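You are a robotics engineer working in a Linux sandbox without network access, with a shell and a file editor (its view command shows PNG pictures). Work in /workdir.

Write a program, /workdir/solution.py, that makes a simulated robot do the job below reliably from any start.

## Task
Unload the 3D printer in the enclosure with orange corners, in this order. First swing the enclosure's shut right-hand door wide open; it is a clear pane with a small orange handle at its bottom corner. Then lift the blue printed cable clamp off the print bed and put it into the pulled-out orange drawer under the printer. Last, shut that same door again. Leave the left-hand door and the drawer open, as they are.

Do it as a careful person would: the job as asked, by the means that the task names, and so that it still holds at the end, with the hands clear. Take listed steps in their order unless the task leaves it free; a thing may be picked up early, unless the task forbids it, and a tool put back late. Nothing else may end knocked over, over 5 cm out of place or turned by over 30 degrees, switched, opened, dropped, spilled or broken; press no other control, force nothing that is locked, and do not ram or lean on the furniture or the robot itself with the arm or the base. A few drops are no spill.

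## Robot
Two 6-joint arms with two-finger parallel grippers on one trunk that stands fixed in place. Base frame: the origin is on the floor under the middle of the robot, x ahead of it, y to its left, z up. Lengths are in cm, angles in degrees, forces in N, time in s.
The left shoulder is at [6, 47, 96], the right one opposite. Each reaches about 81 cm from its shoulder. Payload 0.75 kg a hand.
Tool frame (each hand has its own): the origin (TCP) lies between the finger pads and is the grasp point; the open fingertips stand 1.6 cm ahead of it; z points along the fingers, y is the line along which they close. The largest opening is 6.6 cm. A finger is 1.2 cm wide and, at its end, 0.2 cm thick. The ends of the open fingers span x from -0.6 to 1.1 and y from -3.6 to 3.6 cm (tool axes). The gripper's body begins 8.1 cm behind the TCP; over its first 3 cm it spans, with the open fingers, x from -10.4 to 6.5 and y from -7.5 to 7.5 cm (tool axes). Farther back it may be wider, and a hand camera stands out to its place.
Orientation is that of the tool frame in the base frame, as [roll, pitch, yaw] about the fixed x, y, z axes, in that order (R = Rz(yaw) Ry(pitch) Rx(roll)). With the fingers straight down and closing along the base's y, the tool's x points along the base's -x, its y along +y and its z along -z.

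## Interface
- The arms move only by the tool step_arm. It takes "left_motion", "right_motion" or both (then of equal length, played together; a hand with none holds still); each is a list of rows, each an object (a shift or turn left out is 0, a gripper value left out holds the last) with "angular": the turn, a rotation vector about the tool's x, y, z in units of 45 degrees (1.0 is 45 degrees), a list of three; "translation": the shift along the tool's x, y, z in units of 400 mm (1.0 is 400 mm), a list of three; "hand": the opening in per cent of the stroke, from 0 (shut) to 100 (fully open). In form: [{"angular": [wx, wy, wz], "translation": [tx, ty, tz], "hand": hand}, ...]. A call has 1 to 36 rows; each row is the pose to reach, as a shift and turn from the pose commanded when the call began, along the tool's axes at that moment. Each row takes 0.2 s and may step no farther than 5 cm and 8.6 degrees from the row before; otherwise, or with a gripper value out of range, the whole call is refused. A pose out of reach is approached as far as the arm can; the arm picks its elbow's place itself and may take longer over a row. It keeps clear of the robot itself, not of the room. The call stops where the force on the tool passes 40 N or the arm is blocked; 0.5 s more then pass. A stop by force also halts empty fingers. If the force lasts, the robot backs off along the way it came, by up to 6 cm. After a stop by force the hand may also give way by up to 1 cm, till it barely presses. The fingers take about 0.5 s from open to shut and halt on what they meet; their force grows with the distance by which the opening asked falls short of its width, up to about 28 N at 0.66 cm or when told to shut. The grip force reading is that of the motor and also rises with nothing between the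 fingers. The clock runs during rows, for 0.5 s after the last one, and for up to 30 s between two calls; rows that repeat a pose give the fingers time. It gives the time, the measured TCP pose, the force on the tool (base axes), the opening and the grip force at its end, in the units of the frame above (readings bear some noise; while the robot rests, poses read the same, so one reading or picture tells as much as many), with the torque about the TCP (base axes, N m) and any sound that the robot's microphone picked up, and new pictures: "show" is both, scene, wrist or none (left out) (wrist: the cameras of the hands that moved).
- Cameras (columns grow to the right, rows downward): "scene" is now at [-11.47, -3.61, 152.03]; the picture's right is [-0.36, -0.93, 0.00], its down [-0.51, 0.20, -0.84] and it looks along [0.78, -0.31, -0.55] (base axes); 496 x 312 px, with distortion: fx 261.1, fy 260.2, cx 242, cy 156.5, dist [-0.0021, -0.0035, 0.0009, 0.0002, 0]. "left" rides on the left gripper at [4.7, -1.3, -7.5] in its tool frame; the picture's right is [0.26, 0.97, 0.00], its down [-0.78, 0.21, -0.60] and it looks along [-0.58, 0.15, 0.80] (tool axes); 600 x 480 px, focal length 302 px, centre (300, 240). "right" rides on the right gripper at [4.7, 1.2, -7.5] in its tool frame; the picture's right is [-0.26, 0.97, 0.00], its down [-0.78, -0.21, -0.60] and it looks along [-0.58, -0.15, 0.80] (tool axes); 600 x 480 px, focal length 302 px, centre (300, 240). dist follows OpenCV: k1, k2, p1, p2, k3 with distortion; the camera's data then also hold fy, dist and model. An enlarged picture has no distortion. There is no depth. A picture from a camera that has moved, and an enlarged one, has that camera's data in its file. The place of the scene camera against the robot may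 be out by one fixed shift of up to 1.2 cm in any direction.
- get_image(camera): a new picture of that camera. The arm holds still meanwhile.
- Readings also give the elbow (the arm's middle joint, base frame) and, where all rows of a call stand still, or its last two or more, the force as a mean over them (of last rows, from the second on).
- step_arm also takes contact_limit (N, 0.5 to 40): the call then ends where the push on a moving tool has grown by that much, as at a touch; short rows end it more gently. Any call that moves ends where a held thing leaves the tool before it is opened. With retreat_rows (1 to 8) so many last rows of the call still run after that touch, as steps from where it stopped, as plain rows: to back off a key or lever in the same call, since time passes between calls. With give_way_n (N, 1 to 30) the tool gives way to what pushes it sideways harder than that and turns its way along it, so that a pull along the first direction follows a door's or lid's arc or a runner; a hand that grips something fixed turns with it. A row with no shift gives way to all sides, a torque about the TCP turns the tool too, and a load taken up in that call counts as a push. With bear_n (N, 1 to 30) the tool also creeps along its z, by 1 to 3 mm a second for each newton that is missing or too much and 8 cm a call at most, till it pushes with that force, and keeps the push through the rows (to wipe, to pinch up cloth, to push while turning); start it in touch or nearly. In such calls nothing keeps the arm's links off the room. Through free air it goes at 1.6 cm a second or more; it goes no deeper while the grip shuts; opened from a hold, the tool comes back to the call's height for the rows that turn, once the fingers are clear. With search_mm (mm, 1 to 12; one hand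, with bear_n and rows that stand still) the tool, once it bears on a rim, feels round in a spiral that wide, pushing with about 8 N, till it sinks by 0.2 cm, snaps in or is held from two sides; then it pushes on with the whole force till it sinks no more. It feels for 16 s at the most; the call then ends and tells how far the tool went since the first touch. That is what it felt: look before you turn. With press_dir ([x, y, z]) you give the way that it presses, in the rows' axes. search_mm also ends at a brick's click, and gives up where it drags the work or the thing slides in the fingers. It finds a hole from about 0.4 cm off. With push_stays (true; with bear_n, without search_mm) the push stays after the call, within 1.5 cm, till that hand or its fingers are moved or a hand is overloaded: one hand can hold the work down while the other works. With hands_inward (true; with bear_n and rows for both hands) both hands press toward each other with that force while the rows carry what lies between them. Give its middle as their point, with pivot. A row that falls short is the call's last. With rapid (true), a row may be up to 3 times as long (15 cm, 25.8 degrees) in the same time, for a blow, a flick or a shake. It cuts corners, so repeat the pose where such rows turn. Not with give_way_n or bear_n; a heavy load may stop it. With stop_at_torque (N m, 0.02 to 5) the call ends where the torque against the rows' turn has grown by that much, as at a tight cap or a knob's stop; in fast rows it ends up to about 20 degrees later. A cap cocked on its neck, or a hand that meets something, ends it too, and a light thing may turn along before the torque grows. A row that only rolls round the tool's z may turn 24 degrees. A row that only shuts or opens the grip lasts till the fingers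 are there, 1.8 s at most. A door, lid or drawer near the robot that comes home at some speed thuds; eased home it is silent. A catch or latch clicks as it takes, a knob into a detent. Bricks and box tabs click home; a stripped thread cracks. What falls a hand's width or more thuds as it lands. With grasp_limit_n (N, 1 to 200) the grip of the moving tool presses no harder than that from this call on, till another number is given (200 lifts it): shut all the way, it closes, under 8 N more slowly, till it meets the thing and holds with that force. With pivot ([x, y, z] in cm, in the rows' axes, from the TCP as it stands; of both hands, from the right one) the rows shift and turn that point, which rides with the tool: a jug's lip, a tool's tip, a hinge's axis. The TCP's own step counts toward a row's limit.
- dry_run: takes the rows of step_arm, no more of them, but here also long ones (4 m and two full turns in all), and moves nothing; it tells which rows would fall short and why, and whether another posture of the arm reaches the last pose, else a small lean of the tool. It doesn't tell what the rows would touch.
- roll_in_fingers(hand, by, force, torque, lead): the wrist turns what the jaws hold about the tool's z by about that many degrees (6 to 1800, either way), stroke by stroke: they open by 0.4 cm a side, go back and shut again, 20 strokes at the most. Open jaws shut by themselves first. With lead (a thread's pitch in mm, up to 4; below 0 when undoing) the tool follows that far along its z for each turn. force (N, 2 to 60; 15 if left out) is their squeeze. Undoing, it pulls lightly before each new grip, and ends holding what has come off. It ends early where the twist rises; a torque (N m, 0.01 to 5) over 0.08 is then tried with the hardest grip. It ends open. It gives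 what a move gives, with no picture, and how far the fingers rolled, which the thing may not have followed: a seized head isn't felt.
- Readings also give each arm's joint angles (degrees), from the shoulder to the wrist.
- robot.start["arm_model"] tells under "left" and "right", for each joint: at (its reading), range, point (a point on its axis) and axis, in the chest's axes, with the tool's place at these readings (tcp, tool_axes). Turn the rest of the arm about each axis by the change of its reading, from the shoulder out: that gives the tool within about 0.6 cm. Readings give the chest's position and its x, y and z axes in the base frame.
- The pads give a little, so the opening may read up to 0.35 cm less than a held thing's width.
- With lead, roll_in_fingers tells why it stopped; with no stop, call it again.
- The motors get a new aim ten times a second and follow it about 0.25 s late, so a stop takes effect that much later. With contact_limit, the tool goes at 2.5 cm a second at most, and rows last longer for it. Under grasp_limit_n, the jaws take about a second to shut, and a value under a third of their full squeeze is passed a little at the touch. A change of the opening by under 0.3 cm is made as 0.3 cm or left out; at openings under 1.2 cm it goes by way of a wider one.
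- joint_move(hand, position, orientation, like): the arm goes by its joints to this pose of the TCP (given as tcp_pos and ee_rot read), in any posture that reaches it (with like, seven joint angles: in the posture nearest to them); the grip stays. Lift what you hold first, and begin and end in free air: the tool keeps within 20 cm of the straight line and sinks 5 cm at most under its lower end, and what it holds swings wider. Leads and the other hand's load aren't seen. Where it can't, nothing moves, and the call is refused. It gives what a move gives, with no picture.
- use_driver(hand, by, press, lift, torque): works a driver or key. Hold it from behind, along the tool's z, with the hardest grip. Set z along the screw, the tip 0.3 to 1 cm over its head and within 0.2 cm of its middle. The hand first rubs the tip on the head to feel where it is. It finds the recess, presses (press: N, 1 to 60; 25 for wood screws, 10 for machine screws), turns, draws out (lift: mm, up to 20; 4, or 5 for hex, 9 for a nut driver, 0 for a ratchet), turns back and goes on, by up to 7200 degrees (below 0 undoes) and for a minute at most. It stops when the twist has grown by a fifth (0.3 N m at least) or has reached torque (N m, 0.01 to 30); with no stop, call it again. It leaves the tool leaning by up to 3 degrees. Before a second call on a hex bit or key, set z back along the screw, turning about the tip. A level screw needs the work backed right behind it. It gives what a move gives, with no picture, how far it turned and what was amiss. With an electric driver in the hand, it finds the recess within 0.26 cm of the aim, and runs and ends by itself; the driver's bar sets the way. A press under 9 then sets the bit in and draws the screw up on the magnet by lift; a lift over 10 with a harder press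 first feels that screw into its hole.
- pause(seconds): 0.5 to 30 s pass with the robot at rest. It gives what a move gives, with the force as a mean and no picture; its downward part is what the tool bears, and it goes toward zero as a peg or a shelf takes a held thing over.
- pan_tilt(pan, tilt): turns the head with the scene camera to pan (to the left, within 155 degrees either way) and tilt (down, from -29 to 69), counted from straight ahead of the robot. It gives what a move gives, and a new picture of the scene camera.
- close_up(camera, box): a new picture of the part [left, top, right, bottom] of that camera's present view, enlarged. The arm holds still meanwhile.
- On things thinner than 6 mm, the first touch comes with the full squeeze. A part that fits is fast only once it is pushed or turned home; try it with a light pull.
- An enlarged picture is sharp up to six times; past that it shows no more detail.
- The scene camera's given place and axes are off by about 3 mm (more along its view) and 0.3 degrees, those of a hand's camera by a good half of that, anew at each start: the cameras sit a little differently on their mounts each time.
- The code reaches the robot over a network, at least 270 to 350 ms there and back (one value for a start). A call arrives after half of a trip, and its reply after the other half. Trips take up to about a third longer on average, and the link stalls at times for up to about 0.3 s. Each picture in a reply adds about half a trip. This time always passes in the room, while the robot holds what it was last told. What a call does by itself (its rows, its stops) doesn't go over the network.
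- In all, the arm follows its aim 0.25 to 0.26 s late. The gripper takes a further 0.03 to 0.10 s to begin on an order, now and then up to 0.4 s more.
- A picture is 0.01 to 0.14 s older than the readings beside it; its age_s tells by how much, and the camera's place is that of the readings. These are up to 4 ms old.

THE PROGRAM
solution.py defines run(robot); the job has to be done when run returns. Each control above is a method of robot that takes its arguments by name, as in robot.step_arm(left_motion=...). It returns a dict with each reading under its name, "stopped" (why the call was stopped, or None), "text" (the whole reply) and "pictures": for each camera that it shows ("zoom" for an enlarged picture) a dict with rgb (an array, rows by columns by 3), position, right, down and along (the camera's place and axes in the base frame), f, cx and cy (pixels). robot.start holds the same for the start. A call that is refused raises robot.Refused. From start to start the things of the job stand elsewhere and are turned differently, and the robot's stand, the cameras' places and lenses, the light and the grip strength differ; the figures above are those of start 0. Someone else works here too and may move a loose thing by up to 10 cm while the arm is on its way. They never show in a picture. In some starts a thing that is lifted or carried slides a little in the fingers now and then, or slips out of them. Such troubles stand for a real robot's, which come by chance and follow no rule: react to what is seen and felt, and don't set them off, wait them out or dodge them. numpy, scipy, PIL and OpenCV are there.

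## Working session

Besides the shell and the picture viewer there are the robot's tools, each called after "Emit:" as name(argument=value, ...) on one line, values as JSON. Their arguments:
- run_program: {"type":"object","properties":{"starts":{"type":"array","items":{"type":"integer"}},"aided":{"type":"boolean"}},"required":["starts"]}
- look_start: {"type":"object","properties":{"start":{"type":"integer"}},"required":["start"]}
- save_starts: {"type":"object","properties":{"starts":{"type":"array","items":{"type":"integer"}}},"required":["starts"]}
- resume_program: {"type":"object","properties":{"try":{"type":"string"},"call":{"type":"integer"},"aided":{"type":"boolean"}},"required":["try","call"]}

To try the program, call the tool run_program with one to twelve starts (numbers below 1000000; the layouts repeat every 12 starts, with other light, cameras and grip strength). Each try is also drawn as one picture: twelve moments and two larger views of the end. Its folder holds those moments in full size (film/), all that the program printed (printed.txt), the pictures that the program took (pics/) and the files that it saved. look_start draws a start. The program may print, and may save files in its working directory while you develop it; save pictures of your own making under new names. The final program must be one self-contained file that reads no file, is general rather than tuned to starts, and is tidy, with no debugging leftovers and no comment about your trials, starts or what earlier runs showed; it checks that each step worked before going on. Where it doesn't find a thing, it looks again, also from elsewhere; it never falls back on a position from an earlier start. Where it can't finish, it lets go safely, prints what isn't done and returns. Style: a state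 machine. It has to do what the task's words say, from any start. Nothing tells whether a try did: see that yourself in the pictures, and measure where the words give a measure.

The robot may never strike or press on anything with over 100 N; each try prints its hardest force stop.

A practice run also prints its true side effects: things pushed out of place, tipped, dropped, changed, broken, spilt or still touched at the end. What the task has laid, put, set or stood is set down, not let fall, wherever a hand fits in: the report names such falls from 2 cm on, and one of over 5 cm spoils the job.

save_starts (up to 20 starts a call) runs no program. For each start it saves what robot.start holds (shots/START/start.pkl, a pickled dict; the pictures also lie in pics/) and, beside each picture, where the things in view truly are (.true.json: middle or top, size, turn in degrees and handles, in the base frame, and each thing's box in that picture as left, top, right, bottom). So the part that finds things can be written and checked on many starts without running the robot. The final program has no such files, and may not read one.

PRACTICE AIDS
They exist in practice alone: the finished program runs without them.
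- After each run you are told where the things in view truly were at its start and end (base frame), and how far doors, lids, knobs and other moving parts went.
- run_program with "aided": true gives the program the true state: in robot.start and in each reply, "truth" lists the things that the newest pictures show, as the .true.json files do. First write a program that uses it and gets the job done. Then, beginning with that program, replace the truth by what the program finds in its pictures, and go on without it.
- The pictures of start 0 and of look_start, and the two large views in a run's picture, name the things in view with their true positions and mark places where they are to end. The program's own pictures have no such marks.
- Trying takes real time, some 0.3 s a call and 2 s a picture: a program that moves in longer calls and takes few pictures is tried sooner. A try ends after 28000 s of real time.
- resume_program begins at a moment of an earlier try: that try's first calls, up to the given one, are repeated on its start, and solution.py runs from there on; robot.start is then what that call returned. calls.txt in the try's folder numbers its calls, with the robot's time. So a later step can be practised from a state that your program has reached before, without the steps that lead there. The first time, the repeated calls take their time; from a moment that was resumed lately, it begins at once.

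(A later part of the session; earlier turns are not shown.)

Emit:
run_program(starts=[11,12,14,17,18,19,20,15], aided=true)

```text
start 11: the program ran to its end; ended at 244 s after 84 calls; force stops 0; side effects: none; picture: runs/019_start11/film.png
truly, at the start (base frame, cm): orange enclosure right door middle [44.4, -13.9, 114.6], turned to 0.0 degrees (shut 0.0, open 130.0); blue cable clamp middle [58.7, -2.8, 100.5], turned -90.0 degrees; orange tool drawer middle [40.3, -12.4, 84.0], slid to 13.0 (shut 0.0, open 16.0); orange enclosure left door middle [34.1, 22.4, 114.6], turned to 105.0 degrees (shut 0.0, open 130.0); black enclosure left door middle [39.3, -56.1, 123.0], turned to 99.0 degrees (shut 0.0, open 130.0); orange enclosure power button middle [44.0, 22.7, 97.9], slid to -0.0 (shut 0.0, open 0.3); black enclosure power button middle [48.6, -55.0, 102.6], slid to -0.0 (shut 0.0, open 0.3); hex key middle [36.0, -12.2, 83.3], turned -86.0 degrees; pink nozzle label middle [51.4, -52.4, 136.6], turned -90.0 degrees; stubby screwdriver middle [42.5, -12.2, 84.7], turned -95.0 degrees; orange enclosure printer dial middle [47.7, 3.4, 96.9], turned to -50.0 degrees (shut -50.0, open 50.0); textured steel sheet middle [60.2, -5.1, 99.5], turned -90.0 degrees; orange enclosure print bed middle [61.0, -5.1, 98.9], slid to -15.0 (shut -15.0, open 5.0); filament feed tube middle [70.3, -20.2, 129.8]; orange enclosure print head middle [70.8, -12.8, 125.2], slid to 7.8 (shut -11.0, open 11.0)
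truly, at the end (base frame, cm): orange enclosure right door middle [44.4, -13.9, 114.6], turned to 0.0 degrees (shut 0.0, open 130.0); blue cable clamp middle [37.8, -12.4, 84.0], turned -162.0 degrees; orange tool drawer middle [40.2, -12.4, 84.0], slid to 13.11 (shut 0.0, open 16.0); black enclosure left door middle [39.3, -56.1, 123.0], turned to 99.0 degrees (shut 0.0, open 130.0); orange enclosure left door middle [34.1, 22.4, 114.6], turned to 105.0 degrees (shut 0.0, open 130.0); black enclosure power button middle [48.6, -55.0, 102.6], slid to -0.0 (shut 0.0, open 0.3); orange enclosure power button middle [44.0, 22.7, 97.9], slid to -0.0 (shut 0.0, open 0.3); print spatula middle [52.3, -51.1, 85.2], turned -90.0 degrees
truly, parts that move: orange enclosure right door turns from 0 (shut) to 130 (open) degrees: 0 at the start, 0 to 129.9 on the way, 0 at the end; orange tool drawer slides from 0 (shut) to 160 (open) mm: 130 at the start, 130 to 131.1 on the way, 131.1 at the end; orange enclosure left door turns from 0 (shut) to 130 (open) degrees: 105 at the start, 105 to 105 on the way, 105 at the end; black enclosure left door turns from 0 (shut) to 130 (open) degrees: 99 at the start, 99 to 99 on the way, 99 at the end; orange enclosure power button slides from 0 (shut) to 3 (open) mm: -0 at the start, -0 to -0 on the way, -0 at the end; black enclosure power button slides from 0 (shut) to 3 (open) mm: -0 at the start, -0 to -0 on the way, -0 at the end; orange enclosure printer dial turns from -50 (shut) to 50 (open) degrees: -50 at the start, -50 to -50 on the way, -50 at the end; orange enclosure print bed slides from -150 (shut) to 50 (open) mm: -150 at the start, -150 to -150 on the way, -150 at the end
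243 Done: the clamp is in the drawer and the door is shut.

start 12: the program ran to its end; ended at 226 s after 86 calls; force stops 1, the hardest at 40 N; side effects: none; picture: runs/019_start12/film.png
truly, at the start (base frame, cm): orange enclosure right door middle [54.4, -8.9, 114.6], turned to 0.0 degrees (shut 0.0, open 130.0); blue cable clamp middle [63.0, 4.1, 100.5], turned -105.0 degrees; orange tool drawer middle [50.3, -7.4, 84.0], slid to 13.0 (shut 0.0, open 16.0); orange enclosure left door middle [44.1, 27.4, 114.6], turned to 105.0 degrees (shut 0.0, open 130.0); orange enclosure power button middle [54.0, 27.7, 97.9], slid to -0.0 (shut 0.0, open 0.3); orange enclosure printer stop key middle [57.1, -3.8, 95.8], slid to -0.0 (shut 0.0, open 0.2); orange enclosure printer start key middle [58.6, -3.8, 97.4], slid to -0.0 (shut 0.0, open 0.2); hex key middle [46.0, -7.2, 83.3], turned -86.0 degrees; black enclosure left door middle [49.3, -51.1, 123.0], turned to 99.0 degrees (shut 0.0, open 130.0); stubby screwdriver middle [52.5, -7.2, 84.7], turned -95.0 degrees; orange enclosure printer dial middle [57.7, 8.4, 96.9], turned to -50.0 degrees (shut -50.0, open 50.0); black enclosure power button middle [58.6, -50.0, 102.6], slid to -0.0 (shut 0.0, open 0.3)
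truly, at the end (base frame, cm): orange enclosure right door middle [54.4, -8.9, 114.6], turned to -0.0 degrees (shut 0.0, open 130.0); blue cable clamp middle [48.8, -8.1, 84.0], turned -153.0 degrees; orange tool drawer middle [50.1, -7.4, 84.0], slid to 13.26 (shut 0.0, open 16.0); black enclosure left door middle [49.3, -51.1, 123.0], turned to 99.0 degrees (shut 0.0, open 130.0); orange enclosure left door middle [44.1, 27.4, 114.6], turned to 105.0 degrees (shut 0.0, open 130.0); black enclosure power button middle [58.6, -50.0, 102.6], slid to -0.0 (shut 0.0, open 0.3); orange enclosure power button middle [54.0, 27.7, 97.9], slid to -0.0 (shut 0.0, open 0.3)
truly, parts that move: orange enclosure right door turns from 0 (shut) to 130 (open) degrees: 0 at the start, 0 to 128.1 on the way, -0 at the end; orange tool drawer slides from 0 (shut) to 160 (open) mm: 130 at the start, 130 to 132.6 on the way, 132.6 at the end; orange enclosure left door turns from 0 (shut) to 130 (open) degrees: 105 at the start, 105 to 105 on the way, 105 at the end; orange enclosure power button slides from 0 (shut) to 3 (open) mm: -0 at the start, -0 to -0 on the way, -0 at the end; orange enclosure printer stop key slides from 0 (shut) to 2 (open) mm: -0 at the start, -0 to -0 on the way, -0 at the end; orange enclosure printer start key slides from 0 (shut) to 2 (open) mm: -0 at the start, -0 to -0 on the way, -0 at the end; black enclosure left door turns from 0 (shut) to 130 (open) degrees: 99 at the start, 99 to 99 on the way, 99 at the end; orange enclosure printer dial turns from -50 (shut) to 50 (open) degrees: -50 at the start, -50 to -50 on the way, -50 at the end
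226 Done: the clamp is in the drawer and the door is shut.

start 14: the program ran to its end; ended at 235 s after 84 calls; force stops 0; side effects: none; picture: runs/019_start14/film.png
truly, at the start (base frame, cm): orange enclosure right door middle [49.4, -8.9, 114.6], turned to 0.0 degrees (shut 0.0, open 130.0); blue cable clamp middle [58.0, 8.4, 100.5], turned -108.0 degrees; orange tool drawer middle [45.3, -7.4, 84.0], slid to 13.0 (shut 0.0, open 16.0); orange enclosure left door middle [39.1, 27.4, 114.6], turned to 105.0 degrees (shut 0.0, open 130.0); orange enclosure power button middle [49.0, 27.7, 97.9], slid to -0.0 (shut 0.0, open 0.3); orange enclosure printer stop key middle [52.1, -3.8, 95.8], slid to -0.0 (shut 0.0, open 0.2); orange enclosure printer start key middle [53.6, -3.8, 97.4], slid to -0.0 (shut 0.0, open 0.2); hex key middle [41.0, -7.2, 83.3], turned -86.0 degrees; stubby screwdriver middle [47.5, -7.2, 84.7], turned -95.0 degrees; orange enclosure printer dial middle [52.7, 8.4, 96.9], turned to -50.0 degrees (shut -50.0, open 50.0); black enclosure left door middle [44.3, -51.1, 123.0], turned to 99.0 degrees (shut 0.0, open 130.0)
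truly, at the end (base frame, cm): orange enclosure right door middle [49.4, -8.9, 114.6], turned to -0.0 degrees (shut 0.0, open 130.0); blue cable clamp middle [43.1, -7.0, 84.0], turned -162.0 degrees; orange tool drawer middle [45.2, -7.4, 84.0], slid to 13.08 (shut 0.0, open 16.0); black enclosure left door middle [44.3, -51.1, 123.0], turned to 99.0 degrees (shut 0.0, open 130.0); orange enclosure left door middle [39.1, 27.4, 114.6], turned to 105.0 degrees (shut 0.0, open 130.0); black enclosure power button middle [53.6, -50.0, 102.6], slid to -0.0 (shut 0.0, open 0.3); orange enclosure power button middle [49.0, 27.7, 97.9], slid to -0.0 (shut 0.0, open 0.3); pink nozzle label middle [56.4, -47.4, 136.6], turned -90.0 degrees; black enclosure printer dial middle [56.8, -69.8, 101.4], turned to -50.0 degrees (shut -50.0, open 50.0)
truly, parts that move: orange enclosure right door turns from 0 (shut) to 130 (open) degrees: 0 at the start, 0 to 127.1 on the way, -0 at the end; orange tool drawer slides from 0 (shut) to 160 (open) mm: 130 at the start, 130 to 130.8 on the way, 130.8 at the end; orange enclosure left door turns from 0 (shut) to 130 (open) degrees: 105 at the start, 105 to 105 on the way, 105 at the end; orange enclosure power button slides from 0 (shut) to 3 (open) mm: -0 at the start, -0 to -0 on the way, -0 at the end; orange enclosure printer stop key slides from 0 (shut) to 2 (open) mm: -0 at the start, -0 to -0 on the way, -0 at the end; orange enclosure printer start key slides from 0 (shut) to 2 (open) mm: -0 at the start, -0 to -0 on the way, -0 at the end; orange enclosure printer dial turns from -50 (shut) to 50 (open) degrees: -50 at the start, -50 to -50 on the way, -50 at the end; black enclosure left door turns from 0 (shut) to 130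 (open) degrees: 99 at the start, 99 to 99 on the way, 99 at the end
235 Done: the clamp is in the drawer and the door is shut.

start 17: the program ran to its end; ended at 233 s after 83 calls; force stops 0; side effects: none; picture: runs/019_start17/film.png
truly, at the start (base frame, cm): orange enclosure right door middle [49.4, -8.9, 114.6], turned to 0.0 degrees (shut 0.0, open 130.0); blue cable clamp middle [55.9, 6.4, 100.5], turned -127.0 degrees; orange tool drawer middle [45.3, -7.4, 84.0], slid to 13.0 (shut 0.0, open 16.0); orange enclosure left door middle [39.1, 27.4, 114.6], turned to 105.0 degrees (shut 0.0, open 130.0); orange enclosure power button middle [49.0, 27.7, 97.9], slid to -0.0 (shut 0.0, open 0.3); black enclosure left door middle [44.3, -51.1, 123.0], turned to 99.0 degrees (shut 0.0, open 130.0); hex key middle [41.0, -7.2, 83.3], turned -86.0 degrees; stubby screwdriver middle [47.5, -7.2, 84.7], turned -95.0 degrees; orange enclosure printer dial middle [52.7, 8.4, 96.9], turned to -50.0 degrees (shut -50.0, open 50.0); black enclosure power button middle [53.6, -50.0, 102.6], slid to -0.0 (shut 0.0, open 0.3); pink nozzle label middle [56.4, -47.4, 136.6], turned -90.0 degrees; textured steel sheet middle [65.2, -0.1, 99.5], turned -90.0 degrees; orange enclosure print bed middle [66.0, -0.1, 98.9], slid to -15.0 (shut -15.0, open 5.0)
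truly, at the end (base frame, cm): orange enclosure right door middle [49.4, -8.9, 114.6], turned to -0.0 degrees (shut 0.0, open 130.0); blue cable clamp middle [43.5, -7.1, 84.0], turned -162.0 degrees; orange tool drawer middle [45.3, -7.4, 84.0], slid to 13.02 (shut 0.0, open 16.0); black enclosure left door middle [44.3, -51.1, 123.0], turned to 99.0 degrees (shut 0.0, open 130.0); orange enclosure left door middle [39.1, 27.4, 114.6], turned to 105.0 degrees (shut 0.0, open 130.0); black enclosure power button middle [53.6, -50.0, 102.6], slid to -0.0 (shut 0.0, open 0.3); orange enclosure power button middle [49.0, 27.7, 97.9], slid to -0.0 (shut 0.0, open 0.3); pink nozzle label middle [56.4, -47.4, 136.6], turned -90.0 degrees; black enclosure printer dial middle [56.9, -69.8, 101.4], turned to -50.0 degrees (shut -50.0, open 50.0)
truly, parts that move: orange enclosure right door turns from 0 (shut) to 130 (open) degrees: 0 at the start, 0 to 127 on the way, -0 at the end; orange tool drawer slides from 0 (shut) to 160 (open) mm: 130 at the start, 130 to 130.2 on the way, 130.2 at the end; orange enclosure left door turns from 0 (shut) to 130 (open) degrees: 105 at the start, 105 to 105 on the way, 105 at the end; orange enclosure power button slides from 0 (shut) to 3 (open) mm: -0 at the start, -0 to -0 on the way, -0 at the end; black enclosure left door turns from 0 (shut) to 130 (open) degrees: 99 at the start, 99 to 99 on the way, 99 at the end; orange enclosure printer dial turns from -50 (shut) to 50 (open) degrees: -50 at the start, -50 to -50 on the way, -50 at the end; black enclosure power button slides from 0 (shut) to 3 (open) mm: -0 at the start, -0 to -0 on the way, -0 at the end; orange enclosure print bed slides from -150 (shut) to 50 (open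) mm: -150 at the start, -150 to -150 on the way, -150 at the end
232 Done: the clamp is in the drawer and the door is shut.

start 18: the program ran to its end; ended at 242 s after 85 calls; force stops 0; side effects: none; picture: runs/019_start18/film.png
truly, at the start (base frame, cm): orange enclosure right door middle [49.4, -3.9, 114.6], turned to 0.0 degrees (shut 0.0, open 130.0); blue cable clamp middle [60.0, 3.2, 100.5], turned -66.0 degrees; orange tool drawer middle [45.3, -2.4, 84.0], slid to 13.0 (shut 0.0, open 16.0); orange enclosure left door middle [39.1, 32.4, 114.6], turned to 105.0 degrees (shut 0.0, open 130.0); orange enclosure power button middle [49.0, 32.7, 97.9], slid to -0.0 (shut 0.0, open 0.3); hex key middle [41.0, -2.2, 83.3], turned -86.0 degrees; black enclosure left door middle [44.3, -46.1, 123.0], turned to 99.0 degrees (shut 0.0, open 130.0); stubby screwdriver middle [47.5, -2.2, 84.7], turned -95.0 degrees; orange enclosure printer dial middle [52.7, 13.4, 96.9], turned to -50.0 degrees (shut -50.0, open 50.0); black enclosure power button middle [53.6, -45.0, 102.6], slid to -0.0 (shut 0.0, open 0.3)
truly, at the end (base frame, cm): orange enclosure right door middle [49.4, -3.9, 114.6], turned to 0.0 degrees (shut 0.0, open 130.0); blue cable clamp middle [43.8, 1.2, 84.0], turned -25.0 degrees; orange tool drawer middle [45.3, -2.4, 84.0], slid to 13.0 (shut 0.0, open 16.0); orange enclosure left door middle [39.1, 32.4, 114.6], turned to 105.0 degrees (shut 0.0, open 130.0); black enclosure left door middle [44.3, -46.1, 123.0], turned to 99.0 degrees (shut 0.0, open 130.0); black enclosure power button middle [53.6, -45.0, 102.6], slid to -0.0 (shut 0.0, open 0.3); orange enclosure power button middle [49.0, 32.7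, 97.9], slid to -0.0 (shut 0.0, open 0.3); black enclosure printer dial middle [56.9, -64.8, 101.4], turned to -50.0 degrees (shut -50.0, open 50.0); pink nozzle label middle [56.4, -42.4, 136.6], turned -90.0 degrees
truly, parts that move: orange enclosure right door turns from 0 (shut) to 130 (open) degrees: 0 at the start, 0 to 127.2 on the way, 0 at the end; orange tool drawer slides from 0 (shut) to 160 (open) mm: 130 at the start, 130 to 130 on the way, 130 at the end; orange enclosure left door turns from 0 (shut) to 130 (open) degrees: 105 at the start, 105 to 105 on the way, 105 at the end; orange enclosure power button slides from 0 (shut) to 3 (open) mm: -0 at the start, -0 to -0 on the way, -0 at the end; black enclosure left door turns from 0 (shut) to 130 (open) degrees: 99 at the start, 99 to 99 on the way, 99 at the end; orange enclosure printer dial turns from -50 (shut) to 50 (open) degrees: -50 at the start, -50 to -50 on the way, -50 at the end; black enclosure power button slides from 0 (shut) to 3 (open) mm: -0 at the start, -0 to -0 on the way, -0 at the end; black enclosure printer dial turns from -50 (shut) to 50 (open) degrees: -50 at the start, -50 to -50 on the way, -50 at the end
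241 Done: the clamp is in the drawer and the door is shut.

start 19: the program ran to its end; ended at 309 s after 99 calls; force stops 0; side effects: none; picture: runs/019_start19/film.png
truly, at the start (base frame, cm): orange enclosure right door middle [49.4, 1.1, 114.6], turned to 0.0 degrees (shut 0.0, open 130.0); blue cable clamp middle [60.2, 11.7, 100.5], turned 26.0 degrees; orange tool drawer middle [45.3, 2.6, 84.0], slid to 13.0 (shut 0.0, open 16.0); orange enclosure left door middle [39.1, 37.4, 114.6], turned to 105.0 degrees (shut 0.0, open 130.0); orange enclosure printer stop key middle [52.1, 6.2, 95.8], slid to -0.0 (shut 0.0, open 0.2); orange enclosure printer start key middle [53.6, 6.2, 97.4], slid to -0.0 (shut 0.0, open 0.2); orange enclosure printer dial middle [52.7, 18.4, 96.9], turned to -50.0 degrees (shut -50.0, open 50.0); black enclosure left door middle [44.3, -41.1, 123.0], turned to 99.0 degrees (shut 0.0, open 130.0); hex key middle [41.0, 2.8, 83.3], turned -86.0 degrees; stubby screwdriver middle [47.5, 2.8, 84.7], turned -95.0 degrees; orange enclosure power button middle [49.0, 37.7, 97.9], slid to -0.0 (shut 0.0, open 0.3); black enclosure power button middle [53.6, -40.0, 102.6], slid to -0.0 (shut 0.0, open 0.3); textured steel sheet middle [65.2, 9.9, 99.5], turned -90.0 degrees; orange enclosure print bed middle [66.0, 9.9, 98.9], slid to -15.0 (shut -15.0, open 5.0); pink nozzle label middle [56.4, -37.4, 136.6], turned -90.0 degrees
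truly, at the end (base frame, cm): orange enclosure right door middle [49.4, 1.1, 114.6], turned to 0.0 degrees (shut 0.0, open 130.0); blue cable clamp middle [42.0, 2.0, 84.3], turned -9.0 degrees; orange tool drawer middle [45.0, 2.6, 84.0], slid to 13.34 (shut 0.0, open 16.0); orange enclosure left door middle [39.1, 37.4, 114.6], turned to 105.0 degrees (shut 0.0, open 130.0); black enclosure left door middle [44.3, -41.1, 123.0], turned to 99.0 degrees (shut 0.0, open 130.0); orange enclosure power button middle [49.0, 37.7, 97.9], slid to -0.0 (shut 0.0, open 0.3); black enclosure power button middle [53.6, -40.0, 102.6], slid to -0.0 (shut 0.0, open 0.3); black enclosure printer dial middle [56.8, -59.8, 101.4], turned to -50.0 degrees (shut -50.0, open 50.0); pink nozzle label middle [56.4, -37.4, 136.6], turned -90.0 degrees; black enclosure printer stop key middle [56.3, -72.0, 100.3], slid to -0.0 (shut 0.0, open 0.2)
truly, parts that move: orange enclosure right door turns from 0 (shut) to 130 (open) degrees: 0 at the start, 0 to 126.5 on the way, 0 at the end; orange tool drawer slides from 0 (shut) to 160 (open) mm: 130 at the start, 130 to 133.4 on the way, 133.4 at the end; orange enclosure left door turns from 0 (shut) to 130 (open) degrees: 105 at the start, 105 to 105 on the way, 105 at the end; orange enclosure printer stop key slides from 0 (shut) to 2 (open) mm: -0 at the start, -0 to -0 on the way, -0 at the end; orange enclosure printer start key slides from 0 (shut) to 2 (open) mm: -0 at the start, -0 to -0 on the way, -0 at the end; orange enclosure printer dial turns from -50 (shut) to 50 (open) degrees: -50 at the start, -50 to -50 on the way, -50 at the end; black enclosure left door turns from 0 (shut) to 130 (open) degrees: 99 at the start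, 99 to 99 on the way, 99 at the end; orange enclosure power button slides from 0 (shut) to 3 (open) mm: -0 at the start, -0 to -0 on the way, -0 at the end
308 Done: the clamp is in the drawer and the door is shut.

start 20: the program ran to its end; ended at 316 s after 105 calls; force stops 0; side effects: none; picture: runs/019_start20/film.png
truly, at the start (base frame, cm): orange enclosure right door middle [44.4, -13.9, 114.6], turned to 0.0 degrees (shut 0.0, open 130.0); blue cable clamp middle [58.7, -0.5, 100.5], turned 58.0 degrees; orange tool drawer middle [40.3, -12.4, 84.0], slid to 13.0 (shut 0.0, open 16.0); orange enclosure left door middle [34.1, 22.4, 114.6], turned to 105.0 degrees (shut 0.0, open 130.0); black enclosure left door middle [39.3, -56.1, 123.0], turned to 99.0 degrees (shut 0.0, open 130.0); orange enclosure power button middle [44.0, 22.7, 97.9], slid to -0.0 (shut 0.0, open 0.3); black enclosure power button middle [48.6, -55.0, 102.6], slid to -0.0 (shut 0.0, open 0.3); hex key middle [36.0, -12.2, 83.3], turned -86.0 degrees; pink nozzle label middle [51.4, -52.4, 136.6], turned -90.0 degrees; stubby screwdriver middle [42.5, -12.2, 84.7], turned -95.0 degrees; orange enclosure printer dial middle [47.7, 3.4, 96.9], turned to -50.0 degrees (shut -50.0, open 50.0); textured steel sheet middle [60.2, -5.1, 99.5], turned -90.0 degrees; orange enclosure print bed middle [61.0, -5.1, 98.9], slid to -15.0 (shut -15.0, open 5.0); filament feed tube middle [70.3, -20.2, 129.8]; orange enclosure print head middle [70.8, -12.8, 125.2], slid to 7.8 (shut -11.0, open 11.0)
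truly, at the end (base frame, cm): orange enclosure right door middle [44.4, -13.9, 114.6], turned to 0.0 degrees (shut 0.0, open 130.0); blue cable clamp middle [38.0, -12.7, 84.0], turned 25.0 degrees; orange tool drawer middle [39.9, -12.4, 84.0], slid to 13.45 (shut 0.0, open 16.0); black enclosure left door middle [39.3, -56.1, 123.0], turned to 99.0 degrees (shut 0.0, open 130.0); orange enclosure left door middle [34.1, 22.4, 114.6], turned to 105.0 degrees (shut 0.0, open 130.0); black enclosure power button middle [48.6, -55.0, 102.6], slid to -0.0 (shut 0.0, open 0.3); orange enclosure power button middle [44.0, 22.7, 97.9], slid to -0.0 (shut 0.0, open 0.3); pink nozzle label middle [51.4, -52.4, 136.6], turned -90.0 degrees; print spatula middle [52.3, -51.1, 85.2], turned -90.0 degrees
truly, parts that move: orange enclosure right door turns from 0 (shut) to 130 (open) degrees: 0 at the start, 0 to 129.4 on the way, 0 at the end; orange tool drawer slides from 0 (shut) to 160 (open) mm: 130 at the start, 130 to 134.5 on the way, 134.5 at the end; orange enclosure left door turns from 0 (shut) to 130 (open) degrees: 105 at the start, 105 to 105 on the way, 105 at the end; black enclosure left door turns from 0 (shut) to 130 (open) degrees: 99 at the start, 99 to 99 on the way, 99 at the end; orange enclosure power button slides from 0 (shut) to 3 (open) mm: -0 at the start, -0 to -0 on the way, -0 at the end; black enclosure power button slides from 0 (shut) to 3 (open) mm: -0 at the start, -0 to -0 on the way, -0 at the end; orange enclosure printer dial turns from -50 (shut) to 50 (open) degrees: -50 at the start, -50 to -50 on the way, -50 at the end; orange enclosure print bed slides from -150 (shut) to 50 (open) mm: -150 at the start, -150 to -150 on the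 way, -150 at the end
145 Setback in PICK_CLAMP: the clamp is no longer where it was
315 Done: the clamp is in the drawer and the door is shut.

start 15: the program ran to its end; ended at 276 s after 100 calls; force stops 0; side effects: none; picture: runs/019_start15/film.png
truly, at the start (base frame, cm): orange enclosure right door middle [49.4, -8.9, 114.6], turned to 0.0 degrees (shut 0.0, open 130.0); blue cable clamp middle [58.9, -4.6, 100.5], turned -43.0 degrees; orange tool drawer middle [45.3, -7.4, 84.0], slid to 13.0 (shut 0.0, open 16.0); orange enclosure left door middle [39.1, 27.4, 114.6], turned to 105.0 degrees (shut 0.0, open 130.0); orange enclosure power button middle [49.0, 27.7, 97.9], slid to -0.0 (shut 0.0, open 0.3); black enclosure left door middle [44.3, -51.1, 123.0], turned to 99.0 degrees (shut 0.0, open 130.0); hex key middle [41.0, -7.2, 83.3], turned -86.0 degrees; stubby screwdriver middle [47.5, -7.2, 84.7], turned -95.0 degrees; black enclosure power button middle [53.6, -50.0, 102.6], slid to -0.0 (shut 0.0, open 0.3); orange enclosure printer dial middle [52.7, 8.4, 96.9], turned to -50.0 degrees (shut -50.0, open 50.0); pink nozzle label middle [56.4, -47.4, 136.6], turned -90.0 degrees
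truly, at the end (base frame, cm): orange enclosure right door middle [49.4, -8.9, 114.6], turned to -0.0 degrees (shut 0.0, open 130.0); blue cable clamp middle [43.9, -10.6, 84.0], turned -146.0 degrees; orange tool drawer middle [45.3, -7.4, 84.0], slid to 13.03 (shut 0.0, open 16.0); black enclosure left door middle [44.3, -51.1, 123.0], turned to 99.0 degrees (shut 0.0, open 130.0); orange enclosure left door middle [39.1, 27.4, 114.6], turned to 105.0 degrees (shut 0.0, open 130.0); black enclosure power button middle [53.6, -50.0, 102.6], slid to -0.0 (shut 0.0, open 0.3); orange enclosure power button middle [49.0, 27.7, 97.9], slid to -0.0 (shut 0.0, open 0.3); black enclosure printer dial middle [56.9, -69.8, 101.4], turned to -50.0 degrees (shut -50.0, open 50.0)
truly, parts that move: orange enclosure right door turns from 0 (shut) to 130 (open) degrees: 0 at the start, 0 to 126.1 on the way, -0 at the end; orange tool drawer slides from 0 (shut) to 160 (open) mm: 130 at the start, 130 to 130.3 on the way, 130.3 at the end; orange enclosure left door turns from 0 (shut) to 130 (open) degrees: 105 at the start, 105 to 105 on the way, 105 at the end; orange enclosure power button slides from 0 (shut) to 3 (open) mm: -0 at the start, -0 to -0 on the way, -0 at the end; black enclosure left door turns from 0 (shut) to 130 (open) degrees: 99 at the start, 99 to 99 on the way, 99 at the end; black enclosure power button slides from 0 (shut) to 3 (open) mm: -0 at the start, -0 to -0 on the way, -0 at the end; orange enclosure printer dial turns from -50 (shut) to 50 (open) degrees: -50 at the start, -50 to -50 on the way, -50 at the end; black enclosure printer dial turns from -50 (shut) to 50 (open) degrees: -50 at the start, -50 to -50 on the way, -50 at the end
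127 Setback in PICK_CLAMP: the right arm stopped in row 5 (right hand): the held thing left the tool; the commanded pose is now the measured one
275 Done: the clamp is in the drawer and the door is shut.
```

```bash
cd /workdir/runs; echo 15; grep -A42 "== PICK_CLAMP" 019_start15/log.txt | head -48 | grep -v "fit\|route" | cut -c1-200; echo 20; grep "TRUE clamp" 019_start20/log.txt | grep "==" | cut -c1-100;  grep "grasp" 019_start20/log.txt; echo 12; grep -B4 -A4 STOP 019_start12/log.txt | cut -c1-200; echo; grep -H MOVED 019*/log.txt | cut -c1-220
```

```text
15
  104 == PICK_CLAMP  TRUE clamp [ 9.5 15.   7.5] yaw 47 tilt 0 door 126.1
  104   grasp left score -inf gap -inf skew -48 dip 20
  104   grasp right score 0.8 gap 1.9 skew -28 dip 48
  104   place [ -5.61   9.    -9.9  -56.  ] score 3.4 gap 1.4 dip 60 tilt 12 cpu 2.4
  104   grip 6.6 -> 6.6 
  118   r p=[ 6.51 13.07 13.42] miss=[ 0.41  0.15 -0.11] e=45 up=1 trim=[-0.15  0.01  0.14] F=[-20. -19.  -7.] w=6.6 
  118   clamp [ 9.52 14.96  6.5  48.63] -> [ 9.41 15.4   6.8  48.3 ] overlap 0.68 -> 0.90  TRUE clamp [ 9.5 15.   7.5] yaw 47 tilt 0 door 126.1
  120   r p=[ 6.68 13.68 11.17] miss=[-0.15 -0.02  0.02] e=47 up=1 trim=[-0.01  0.04  0.13] F=[3. 0. 7.] w=6.6 
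  120   calib site [ 49.71 -19.01  93.07   0.51] off [-0.1  -0.39 -0.28  3.25 -1.17  1.19] mount [-0.03  0.09 -0.09 -0.06  0.15  0.12] chi 13.9
  120   clamp [ 9.41 15.4   6.8  48.3 ] -> [ 9.47 15.24  6.68 47.97] overlap 0.82 -> 0.89  TRUE clamp [ 9.5 15.   7.5] yaw 47 tilt 0 door 126.1
  123   r p=[ 7.55 13.89  8.75] miss=[-0.04  0.08 -0.11] e=48 up=1 trim=[-0.01  0.04  0.13] F=[0. 1. 7.] w=6.6 T
  125   grip 0 -> 2.4 
  127 STOP stopped in row 5 (right hand): the held thing left the tool; the commanded pose is now the measured one
  127   r p=[ 6.51 13.57 12.23] miss=[ 0.49  0.34 -1.49] e=45 up=0 trim=[0. 0. 0.] F=[7. 6. 5.] w=0.0 
  127 PRINT Setback in PICK_CLAMP: the right arm stopped in row 5 (right hand): the held thing left the tool; the commanded pose is now the measured one
  127 == RECOVER  TRUE clamp [ 9.8 14.2  7.5] yaw 24 tilt 0 door 126.1
  129   grip 1.5 -> 1.49 
  129   setting 23 125.04
  129   door 125.3  TRUE clamp [ 9.8 14.2  7.5] yaw 24 tilt 0 door 126.1
  138   r p=[-29.46 -27.79  18.67] miss=[-0.16 -0.07 -0.26] e=116 up=0 trim=[0.18 0.07 0.27] F=[ 4.  2. -8.] w=1.49 
  138   setting 25 125.05
  138   door 125.3  TRUE clamp [ 9.8 14.2  7.5] yaw 24 tilt 0 door 126.1
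  138 == FIND_CLAMP  TRUE clamp [ 9.8 14.2  7.5] yaw 24 tilt 0 door 126.1
  138   sightings 27 [array([ 9.48, 14.13,  6.5 ])]
  138   clamp [ 9.48 14.13  6.5  20.  ] -> [ 9.79 14.13  6.5  24.77] overlap 0.81 -> 0.91  TRUE clamp [ 9.8 14.2  7.5] yaw 24 tilt 0 door 126.1
  138   setting 29 -12.86
  138 == PICK_CLAMP  TRUE clamp [ 9.8 14.2  7.5] yaw 24 tilt 0 door 126.1
  138   grasp left score -0.3 gap 2.2 skew -44 dip 24
  138   grasp right score 1.5 gap 1.9 skew -4 dip 48
  138   place [ -5.61   9.    -9.9  -56.  ] score 3.4 gap 1.4 dip 60 tilt 12 cpu 2.3
  145   grip 5.3 -> 5.3 
  153   r p=[ 6.3  12.67 13.46] miss=[ 0.38  0.12 -0.07] e=46 up=1 trim=[-0.2  -0.05  0.36] F=[-22. -20. -11.] w=5.3 
  153   clamp [ 9.79 14.13  6.5  24.77] -> [ 9.57 14.46  6.81 24.43] overlap 0.67 -> 0.85  TRUE clamp [ 9.8 14.2  7.5] yaw 24 tilt 0 door 126.1
  156   r p=[ 6.41 13.29 11.08] miss=[-0.14  0.07 -0.09] e=49 up=1 trim=[-0.06 -0.11  0.44] F=[4. 4. 7.] w=5.3 
20
   10 == PULL_DOOR  TRUE clamp [14.3 24.1  7.5] yaw 148 tilt 0 door 0.0
   81 == WIDEN_DOOR  TRUE clamp [14.3 24.1  7.5] yaw 148 tilt 0 door 58.2
  123 == FIND_CLAMP  TRUE clamp [14.3 24.1  7.5] yaw 148 tilt 0 door 129.4
  123 == PICK_CLAMP  TRUE clamp [14.3 24.1  7.5] yaw 148 tilt 0 door 129.4
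  145 == RECOVER  TRUE clamp [ 8.8 20.6  7.5] yaw 153 tilt 0 door 129.4
  165 == FIND_CLAMP  TRUE clamp [ 8.8 20.6  7.5] yaw 153 tilt 0 door 129.4
  165 == PICK_CLAMP  TRUE clamp [ 8.8 20.6  7.5] yaw 153 tilt 0 door 129.4
  207 == STOW_CLAMP  TRUE clamp [ 7.2 20.9 11.5] yaw 170 tilt 1 door 129.4
  223 == FIND_CLAMP  TRUE clamp [-6.4 11.9 -9. ] yaw 115 tilt 0 door 129.4
  237 == SWING_BACK  TRUE clamp [-6.4 11.9 -9. ] yaw 115 tilt 0 door 129.4
  272 == PRESS_HOME  TRUE clamp [-6.4 11.9 -9. ] yaw 115 tilt 0 door 57.7
  123   grasp left score -inf gap -inf skew -48 dip 20
  123   grasp right score -0.2 gap 2.0 skew 48 dip 40
  165   grasp left score -inf gap -inf skew -48 dip 20
  165   grasp right score 0.9 gap 2.1 skew 20 dip 44
12
  132   calib site [ 54.43 -19.42  92.37   0.27] off [-0.64  0.04  0.28  0.29 -1.67 -3.87] mount [-0.2  -0.01 -0.16 -0.07 -0.27 -0.2 ] chi 34.9
  134   l p=[-6.53 13.77  2.06] miss=[-0.17 -0.11  0.57] e=28 up=0 trim=[ 0.14 -0.12  0.68] F=[ 2. -4. -2.] w=2.39 
  136   l p=[-6.25 13.82  2.05] miss=[ 0.11 -0.06  0.55] e=29 up=0 trim=[ 0.03 -0.07  0.13] F=[ 10. -13.   1.] w=2.39 
  138   l p=[-6.27 13.77  1.84] miss=[ 0.09 -0.11  0.34] e=30 up=0 trim=[-0.06  0.03 -0.21] F=[ 19. -22.   4.] w=2.39 
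  140 STOP stopped in row 5 (left hand): the force on the tool passed its limit at 40 N (the readings are from after the stop); the commanded pose is now the measured one
  140   l p=[-6.32 14.    0.43] miss=[ 0.04  0.12 -1.06] e=34 up=0 trim=[0. 0. 0.] F=[ 13. -14.   5.] w=2.39 
  141   l p=[-6.46 13.8   1.31] miss=[-0.1  -0.08 -0.18] e=31 up=0 trim=[0.1  0.08 0.18] F=[-6.  5. -9.] w=2.39 
  144   l p=[-6.26 13.91 -4.15] miss=[ 0.1   0.03 -0.14] e=42 up=1 trim=[0.01 0.05 0.32] F=[ 6. -6.  7.] w=2.39 
  148   l p=[-6.76 14.85 -6.95] miss=[ 0.08 -0.    0.62] e=51 up=0 trim=[0.01 0.05 0.32] F=[ 15. -18.  -2.] w=2.39 T
--
  161   route 11 len 102 gap 1.3 cpu 0.1
  169   r p=[-20.78 -15.96   6.04] miss=[ 0.25 -0.    0.04] e=159 up=1 trim=[-0.1  -0.   -0.06] F=[2. 4. 5.] w=6.57 
  172   r p=[-16.27 -12.18   6.02] miss=[-0.01  0.15  0.02] e=148 up=1 trim=[-0.08 -0.15 -0.07] F=[-9. -7.  3.] w=6.57 
  174   grip 2.8 -> 3.04 
  176 STOP stopped in row 6 (right hand): the held thing left the tool; the commanded pose is now the measured one
  176   r p=[-18.    -9.64   5.94] miss=[ -1.29 -21.34  -0.06] e=143 up=1 trim=[0. 0. 0.] F=[ 3.  1. -1.] w=2.81 T
  186   r p=[-16.85  11.65   5.49] miss=[-0.14 -0.05 -0.51] e=70 up=1 trim=[0. 0. 0.] F=[ -6. -20.   2.] w=2.81 T
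  188   grip 6.6 -> 6.61 
  190   r p=[-21.87  15.06   5.34] miss=[-0.16  0.04 -0.66] e=61 up=1 trim=[ 0.16 -0.05  0.67] F=[ -2. -22.   2.] w=6.61 

019_start11/log.txt:  155   grip 3.8 -> 3.77  MOVED orange tool drawer 13.0 -> 13.11
019_start12/log.txt:  151   grip 3.8 -> 3.76  MOVED orange tool drawer 13.0 -> 13.25 MOVED hex key [46.  -7.2 83.3] -> [45.8 -7.2 83.3] MOVED stubby screwdriver [52.5 -7.2 84.7] -> [52.3 -7.2 84.7]
019_start14/log.txt:  150   grip 3.8 -> 3.75  MOVED orange tool drawer 13.0 -> 13.08
019_start19/log.txt:  183   grip 4.0 -> 4.02  MOVED orange tool drawer 13.0 -> 13.34 MOVED hex key [41.   2.8 83.3] -> [40.8  2.8 83.3] MOVED stubby screwdriver [47.5  2.8 84.7] -> [46.6  2.8 84.7]
019_start20/log.txt:  221   grip 3.8 -> 3.74  MOVED orange tool drawer 13.0 -> 13.44 MOVED hex key [ 36.  -12.2  83.3] -> [ 35.7 -12.2  83.3] MOVED stubby screwdriver [ 42.5 -12.2  84.7] -> [ 41.5 -12.2  84.7]
```

```bash
cd /workdir/runs; grep -v "fit\|setting\|calib" 019_start19/log.txt | cut -c1-150 | sed -n '28,85p'
```

```text
   75   r p=[-21.71   4.03   1.96] miss=[ 0.27 -0.34 -0.04] e=133 up=0 trim=[-0.2  -0.01 -0.41] F=[ 6. 13. -4.] w=3.2 
   75   door 58.6  TRUE clamp [10.8 21.3  7.5] yaw 116 tilt 0 door 59.7
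   75 == WIDEN_DOOR  TRUE clamp [10.8 21.3  7.5] yaw 116 tilt 0 door 59.7
   75   swing right [[27.0, 5.0, 0.0, 6.0], [-18.0, 5.0, 0.0, 6.0]] 2.14 cpu 0.4
   78   grip 6.6 -> 6.59 
   78   route 9 len 85 gap 2.5 cpu 0.2
   82   r p=[-22.88  13.63   5.55] miss=[-0.34 -0.11 -0.45] e=70 up=1 trim=[0.14 0.05 0.08] F=[ -0. -20.   2.] w=6.59 
   85   r p=[-17.36  10.74   6.54] miss=[0.06 0.12 0.54] e=79 up=0 trim=[ 0.08 -0.08 -0.46] F=[ 1. 20. -5.] w=6.59 
   87   grip 2.8 -> 2.81 
   97   r p=[-15.96 -12.6    5.82] miss=[ 0.12 -0.04 -0.18] e=151 up=0 trim=[ 0.08 -0.08 -0.46] F=[  2.  12. -10.] w=2.81 T
  100   grip 6.6 -> 6.59 
  103   r p=[-20.61 -16.44   5.81] miss=[ 0.11 -0.08 -0.19] e=162 up=0 trim=[-0.04  0.   -0.27] F=[ 7.  9. -4.] w=6.59 
  103   route 26 len 334 gap 2.9 cpu 1.1
  134   r p=[-29.53 -37.54  18.68] miss=[-0.16 -0.32 -0.36] e=116 up=0 trim=[0.1  0.33 0.07] F=[ 1.  2. -8.] w=6.59 
  134   door 125.7  TRUE clamp [10.8 21.3  7.5] yaw 116 tilt 0 door 126.5
  134 == FIND_CLAMP  TRUE clamp [10.8 21.3  7.5] yaw 116 tilt 0 door 126.5
  134   sightings 14 [array([10.63, 21.31,  6.5 ])]
  134   clamp [ 10.63  21.31   6.5  120.  ] -> [ 10.83  21.3    6.5  116.65] overlap 0.86 -> 0.92  TRUE clamp [10.8 21.3  7.5] yaw 116 tilt 0 door 126
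  134 == PICK_CLAMP  TRUE clamp [10.8 21.3  7.5] yaw 116 tilt 0 door 126.5
  134   grasp left score 0.4 gap 1.8 skew 48 dip 56
  134   grasp right score -inf gap -inf skew -48 dip 20
  134   place [ -6.36  12.75  -9.9  -72.  ] score 3.7 gap 1.2 dip 56 tilt 0 cpu 2.1
  134   route 16 len 157 gap 3.2 cpu 0.5
  153   l p=[-8.06 19.77 10.6 ] miss=[-0.06 -0.23  0.6 ] e=92 up=1 trim=[ 0.25 -0.03 -0.63] F=[-7. 10. -1.] w=6.59 
  153   grip 6.6 -> 6.59 
  153   route 2 len 52 gap 2.0 cpu 0.0
  157   l p=[ 8.25 23.31 13.21] miss=[ 0.08  0.13 -0.55] e=46 up=1 trim=[ 0.17 -0.16 -0.09] F=[-23.  16. -10.] w=6.59 
  157   clamp [ 10.83  21.3    6.5  116.65] -> [ 10.85  21.6    6.72 115.62] overlap 0.77 -> 0.92  TRUE clamp [10.8 21.3  7.5] yaw 116 tilt 0 door 126
  160   l p=[ 9.06 23.09 10.71] miss=[ 0.1  -0.23 -0.48] e=49 up=1 trim=[0.04 0.03 0.38] F=[-2.  0.  2.] w=6.59 
  161   l p=[ 9.04 23.35 11.66] miss=[0.08 0.03 0.46] e=49 up=0 trim=[-0.03 -0.01  0.24] F=[ 24. -16.   6.] w=6.59 
  162   l p=[ 8.82 23.43 10.64] miss=[-0.14  0.12 -0.56] e=51 up=1 trim=[ 0.11 -0.12  0.79] F=[ 4. -2.  6.] w=6.59 
  164   l p=[ 8.87 23.42 11.86] miss=[-0.08  0.11  0.67] e=48 up=1 trim=[ 0.19 -0.22  0.12] F=[-23.  16. -10.] w=6.59 
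  164   clamp [ 10.85  21.6    6.72 115.62] -> [ 10.82  21.61   6.73 115.49] overlap 0.91 -> 0.92  TRUE clamp [10.8 21.3  7.5] yaw 116 tilt 0 door 126
  166   l p=[ 9.52 22.9   8.91] miss=[-0.02 -0.25 -0.01] e=50 up=1 trim=[ 0.19 -0.22  0.12] F=[-2.  2.  5.] w=6.59 T
  168   grip 0 -> 2.85 
  170   l p=[ 8.35 23.48 13.63] miss=[ 0.16 -0.07 -0.36] e=44 up=0 trim=[ 0.09 -0.16  0.21] F=[ 1.  0. -9.] w=2.85 
  170 == STOW_CLAMP  TRUE clamp [10.7 21.2 12.2] yaw 136 tilt 1 door 126.5
  170   route 8 len 48 gap 1.8 cpu 0.2
  174   l p=[-7.01 14.6  -0.88] miss=[ 0.09 -0.43  0.18] e=89 up=0 trim=[0.   0.27 0.04] F=[ 15. -15.  -2.] w=2.85 
  176   l p=[-7.13 15.21 -0.98] miss=[-0.03  0.18  0.08] e=90 up=0 trim=[ 0.03  0.09 -0.04] F=[ 15. -14.  -3.] w=2.85 
  179   l p=[-7.23 15.03 -6.51] miss=[-0.13  0.    0.05] e=93 up=1 trim=[ 0.15  0.1  -0.1 ] F=[1. 0. 5.] w=2.85 
  180   l p=[-7.06 14.92 -7.3 ] miss=[ 0.04 -0.11  0.26] e=94 up=1 trim=[ 0.15  0.1  -0.1 ] F=[1. 0. 7.] w=2.85 T
  183   grip 4.0 -> 4.02  MOVED orange tool drawer 13.0 -> 13.34 MOVED hex key [41.   2.8 83.3] -> [40.8  2.8 83.3] MOVED stubby screwdriver [47.5  2.
  186   l p=[-7.05 15.1  -1.33] miss=[ 0.05  0.07 -0.27] e=90 up=0 trim=[ 0.08  0.04 -0.01] F=[  0.  -0. -10.] w=4.02 
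  186 == FIND_CLAMP  TRUE clamp [-7.4 11.6 -8.7] yaw 81 tilt 4 door 126.5
  186   route 11 len 232 gap 2.9 cpu 1.3
  200   l p=[-28.89  56.85  18.87] miss=[-0.14  0.25 -0.22] e=116 up=0 trim=[ 0.19 -0.21  0.18] F=[8. 2. 8.] w=4.02 
  200   sightings 26 [array([-7.2 , 11.42, -9.9 ])]
  200   clamp [-7.2  11.42 -9.9  80.  ] -> [-7.22 11.53 -9.9  83.68] overlap 0.76 -> 0.79  TRUE clamp [-7.4 11.6 -8.7] yaw 81 tilt 4 door 126.5
  200 == SWING_BACK  TRUE clamp [-7.4 11.6 -8.7] yaw 81 tilt 4 door 126.5
  200   swing right [[-9.0, 5.0, 0.0, 10.0], [27.0, 5.0, 0.0, 10.0]] 2.17 cpu 0.2
  200   grip 6.6 -> 6.59 
  200   route 12 len 161 gap 3.2 cpu 0.7
  212   r p=[-21.56 -15.    10.36] miss=[-0.13  0.41  0.36] e=159 up=0 trim=[ 0.23 -0.09 -0.26] F=[ 0. 14. -2.] w=6.59 
  216   r p=[-16.45 -11.97  10.03] miss=[ 0.11 -0.06  0.03] e=151 up=1 trim=[ 0.12 -0.03 -0.29] F=[-8. -8. -1.] w=6.59 
  217   grip 2.8 -> 2.81 
  229   r p=[-16.6   11.63   9.66] miss=[ 0.11 -0.07 -0.34] e=69 up=1 trim=[ 0.12 -0.03 -0.29] F=[ -3. -22.   2.] w=2.81 T
  232   grip 6.6 -> 6.59 
```

```bash
cd /workdir/runs; grep -B9 -A2 MOVED 019_start20/log.txt | cut -c1-150; grep place 019_start20/log.txt; awk '{print substr($0,1,110)}' 019_start20/calls.txt | sed -n 72,84p
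```

```text
  207 == STOW_CLAMP  TRUE clamp [ 7.2 20.9 11.5] yaw 170 tilt 1 door 129.4
  207   route 11 len 36 gap 3.2 cpu 0.1
  210   r p=[-6.67 13.84 -0.08] miss=[ 0.03 -0.04 -0.18] e=58 up=1 trim=[-0.04 -0.11  0.37] F=[-6. -8.  2.] w=2.41 
  210   fit 31 [-0.29 -0.16 -0.11  0.08 -0.79  0.18] 106 0.88
  210   calib site [ 44.42 -24.54  93.03  -0.03] off [ 0.05 -0.27 -0.2   1.12 -0.39 -1.84] mount [-0.04  0.22 -0.33  0.02 -0.13 -0.1 ] chi 13.3
  212   r p=[-6.83 14.09  0.46] miss=[-0.13  0.21  0.36] e=59 up=0 trim=[ 0.06 -0.3   0.26] F=[15. 23. -1.] w=2.41 
  214   r p=[-6.7  13.89  0.19] miss=[0.   0.01 0.09] e=59 up=0 trim=[-0.02 -0.27  0.15] F=[13. 24. -0.] w=2.41 
  216   r p=[-6.66 13.7  -5.47] miss=[ 0.04 -0.18 -0.07] e=64 up=1 trim=[ 0.   -0.15  0.22] F=[ 0. -0.  5.] w=2.41 
  218   r p=[-6.93 13.91 -7.19] miss=[-0.1  -0.24  0.37] e=65 up=1 trim=[ 0.   -0.15  0.22] F=[ -8. -12.   9.] w=2.38 T
  221   grip 3.8 -> 3.74  MOVED orange tool drawer 13.0 -> 13.44 MOVED hex key [ 36.  -12.2  83.3] -> [ 35.7 -12.2  83.3] MOVED stubby screwdriver [ 4
  223   r p=[-6.89 14.21 -1.03] miss=[-0.05  0.06  0.03] e=59 up=0 trim=[-0.03 -0.16  0.2 ] F=[ 1.  1. -8.] w=3.8 
  223 == FIND_CLAMP  TRUE clamp [-6.4 11.9 -9. ] yaw 115 tilt 0 door 129.4
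  123   place [ -5.78  12.    -9.9  -64.  ] score 3.2 gap 1.5 dip 56 tilt 16 cpu 3.0
  165   place [ -5.78  12.    -9.9  -64.  ] score 3.4 gap 1.5 dip 56 tilt 12 cpu 2.9
72 210.1 s step_arm
73 210.5 s get_image
74 212.4 s step_arm
75 213.7 s step_arm
76 216.2 s step_arm
77 218.3 s step_arm
78 220.8 s step_arm
79 223.3 s step_arm
80 233.7 s step_arm
81 236.7 s step_arm
82 237.2 s close_up
83 237.7 s close_up
84 240.7 s step_arm
```

```bash
cd /workdir; cat > solution.py <<'E'
import numpy as np, cv2
def run(robot):
    ims=[]
    def snap():
        a=robot.get_image(camera='right')['pictures']['right']['rgb']
        b=robot.close_up(camera='scene',box=[200,110,330,210])['pictures']['zoom']['rgb']
        ims.append(np.hstack([a,cv2.resize(b,(624,480))]))
    snap()
    r=robot.step_arm(right_motion=[{'hand':100*3.8/6.6}]*3)
    snap()
    im=np.vstack(ims); cv2.imwrite('rel.png',(255*(im[:,:,::-1]/255.)**.7).astype(np.uint8))
E
```

```text
(no output)
```

Emit:
resume_program(try="019_start20", call=77)

```text
start 20: the program ran to its end; ended at 224 s after 5 calls; force stops 0; side effects: tray is still touched; stubby is still touched; picture: runs/020_start20/film.png
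truly, at the start (base frame, cm): orange enclosure right door middle [44.4, -13.9, 114.6], turned to 0.0 degrees (shut 0.0, open 130.0); blue cable clamp middle [58.7, -0.5, 100.5], turned 58.0 degrees; orange tool drawer middle [40.3, -12.4, 84.0], slid to 13.0 (shut 0.0, open 16.0); orange enclosure left door middle [34.1, 22.4, 114.6], turned to 105.0 degrees (shut 0.0, open 130.0); black enclosure left door middle [39.3, -56.1, 123.0], turned to 99.0 degrees (shut 0.0, open 130.0); orange enclosure power button middle [44.0, 22.7, 97.9], slid to -0.0 (shut 0.0, open 0.3); black enclosure power button middle [48.6, -55.0, 102.6], slid to -0.0 (shut 0.0, open 0.3); hex key middle [36.0, -12.2, 83.3], turned -86.0 degrees; pink nozzle label middle [51.4, -52.4, 136.6], turned -90.0 degrees; stubby screwdriver middle [42.5, -12.2, 84.7], turned -95.0 degrees; orange enclosure printer dial middle [47.7, 3.4, 96.9], turned to -50.0 degrees (shut -50.0, open 50.0); textured steel sheet middle [60.2, -5.1, 99.5], turned -90.0 degrees; orange enclosure print bed middle [61.0, -5.1, 98.9], slid to -15.0 (shut -15.0, open 5.0); filament feed tube middle [70.3, -20.2, 129.8]; orange enclosure print head middle [70.8, -12.8, 125.2], slid to 7.8 (shut -11.0, open 11.0)
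truly, at the end (base frame, cm): orange enclosure right door middle [36.2, -31.4, 114.6], turned to 129.4 degrees (shut 0.0, open 130.0); blue cable clamp middle [38.0, -12.7, 84.0], turned 25.0 degrees; orange tool drawer middle [39.9, -12.4, 84.0], slid to 13.44 (shut 0.0, open 16.0); stubby screwdriver middle [41.5, -12.2, 84.7], turned -96.0 degrees; hex key middle [35.6, -12.2, 83.3], turned -86.0 degrees; orange enclosure printer stop key middle [47.1, -8.8, 95.8], slid to -0.0 (shut 0.0, open 0.2); orange enclosure printer start key middle [48.6, -8.8, 97.4], slid to -0.0 (shut 0.0, open 0.2); orange enclosure printer dial middle [47.7, 3.4, 96.9], turned to -50.0 degrees (shut -50.0, open 50.0); orange nozzle drawer middle [53.3, 5.5, 84.0], slid to 0.0 (shut 0.0, open 16.0); blue filament offcut middle [59.1, -22.0, 93.1], turned -106.0 degrees; orange enclosure print bed middle [61.0, -5.1, 98.9], slid to -15.0 (shut -15.0, open 5.0); textured steel sheet middle [60.2, -5.1, 99.5], turned -90.0 degrees; orange enclosure left door middle [34.1, 22.4, 114.6], turned to 105.0 degrees (shut 0.0, open 130.0); orange enclosure power button middle [44.0, 22.7, 97.9], slid to -0.0 (shut 0.0, open 0.3); smooth steel sheet middle [61.7, -19.0, 58.1], turned 90.0 degrees; satin steel sheet middle [61.7, -21.2, 58.1], turned 90.0 degrees
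truly, parts that move: orange enclosure right door turns from 0 (shut) to 130 (open) degrees: 0 at the start, 0 to 129.4 on the way, 129.4 at the end; orange tool drawer slides from 0 (shut) to 160 (open) mm: 130 at the start, 130 to 134.4 on the way, 134.4 at the end; orange enclosure left door turns from 0 (shut) to 130 (open) degrees: 105 at the start, 105 to 105 on the way, 105 at the end; black enclosure left door turns from 0 (shut) to 130 (open) degrees: 99 at the start, 99 to 99 on the way, 99 at the end; orange enclosure power button slides from 0 (shut) to 3 (open) mm: -0 at the start, -0 to -0 on the way, -0 at the end; black enclosure power button slides from 0 (shut) to 3 (open) mm: -0 at the start, -0 to -0 on the way, -0 at the end; orange enclosure printer dial turns from -50 (shut) to 50 (open) degrees: -50 at the start, -50 to -50 on the way, -50 at the end; orange enclosure print bed slides from -150 (shut) to 50 (open) mm: -150 at the start, -150 to -150 on the way, -150 at the end
```

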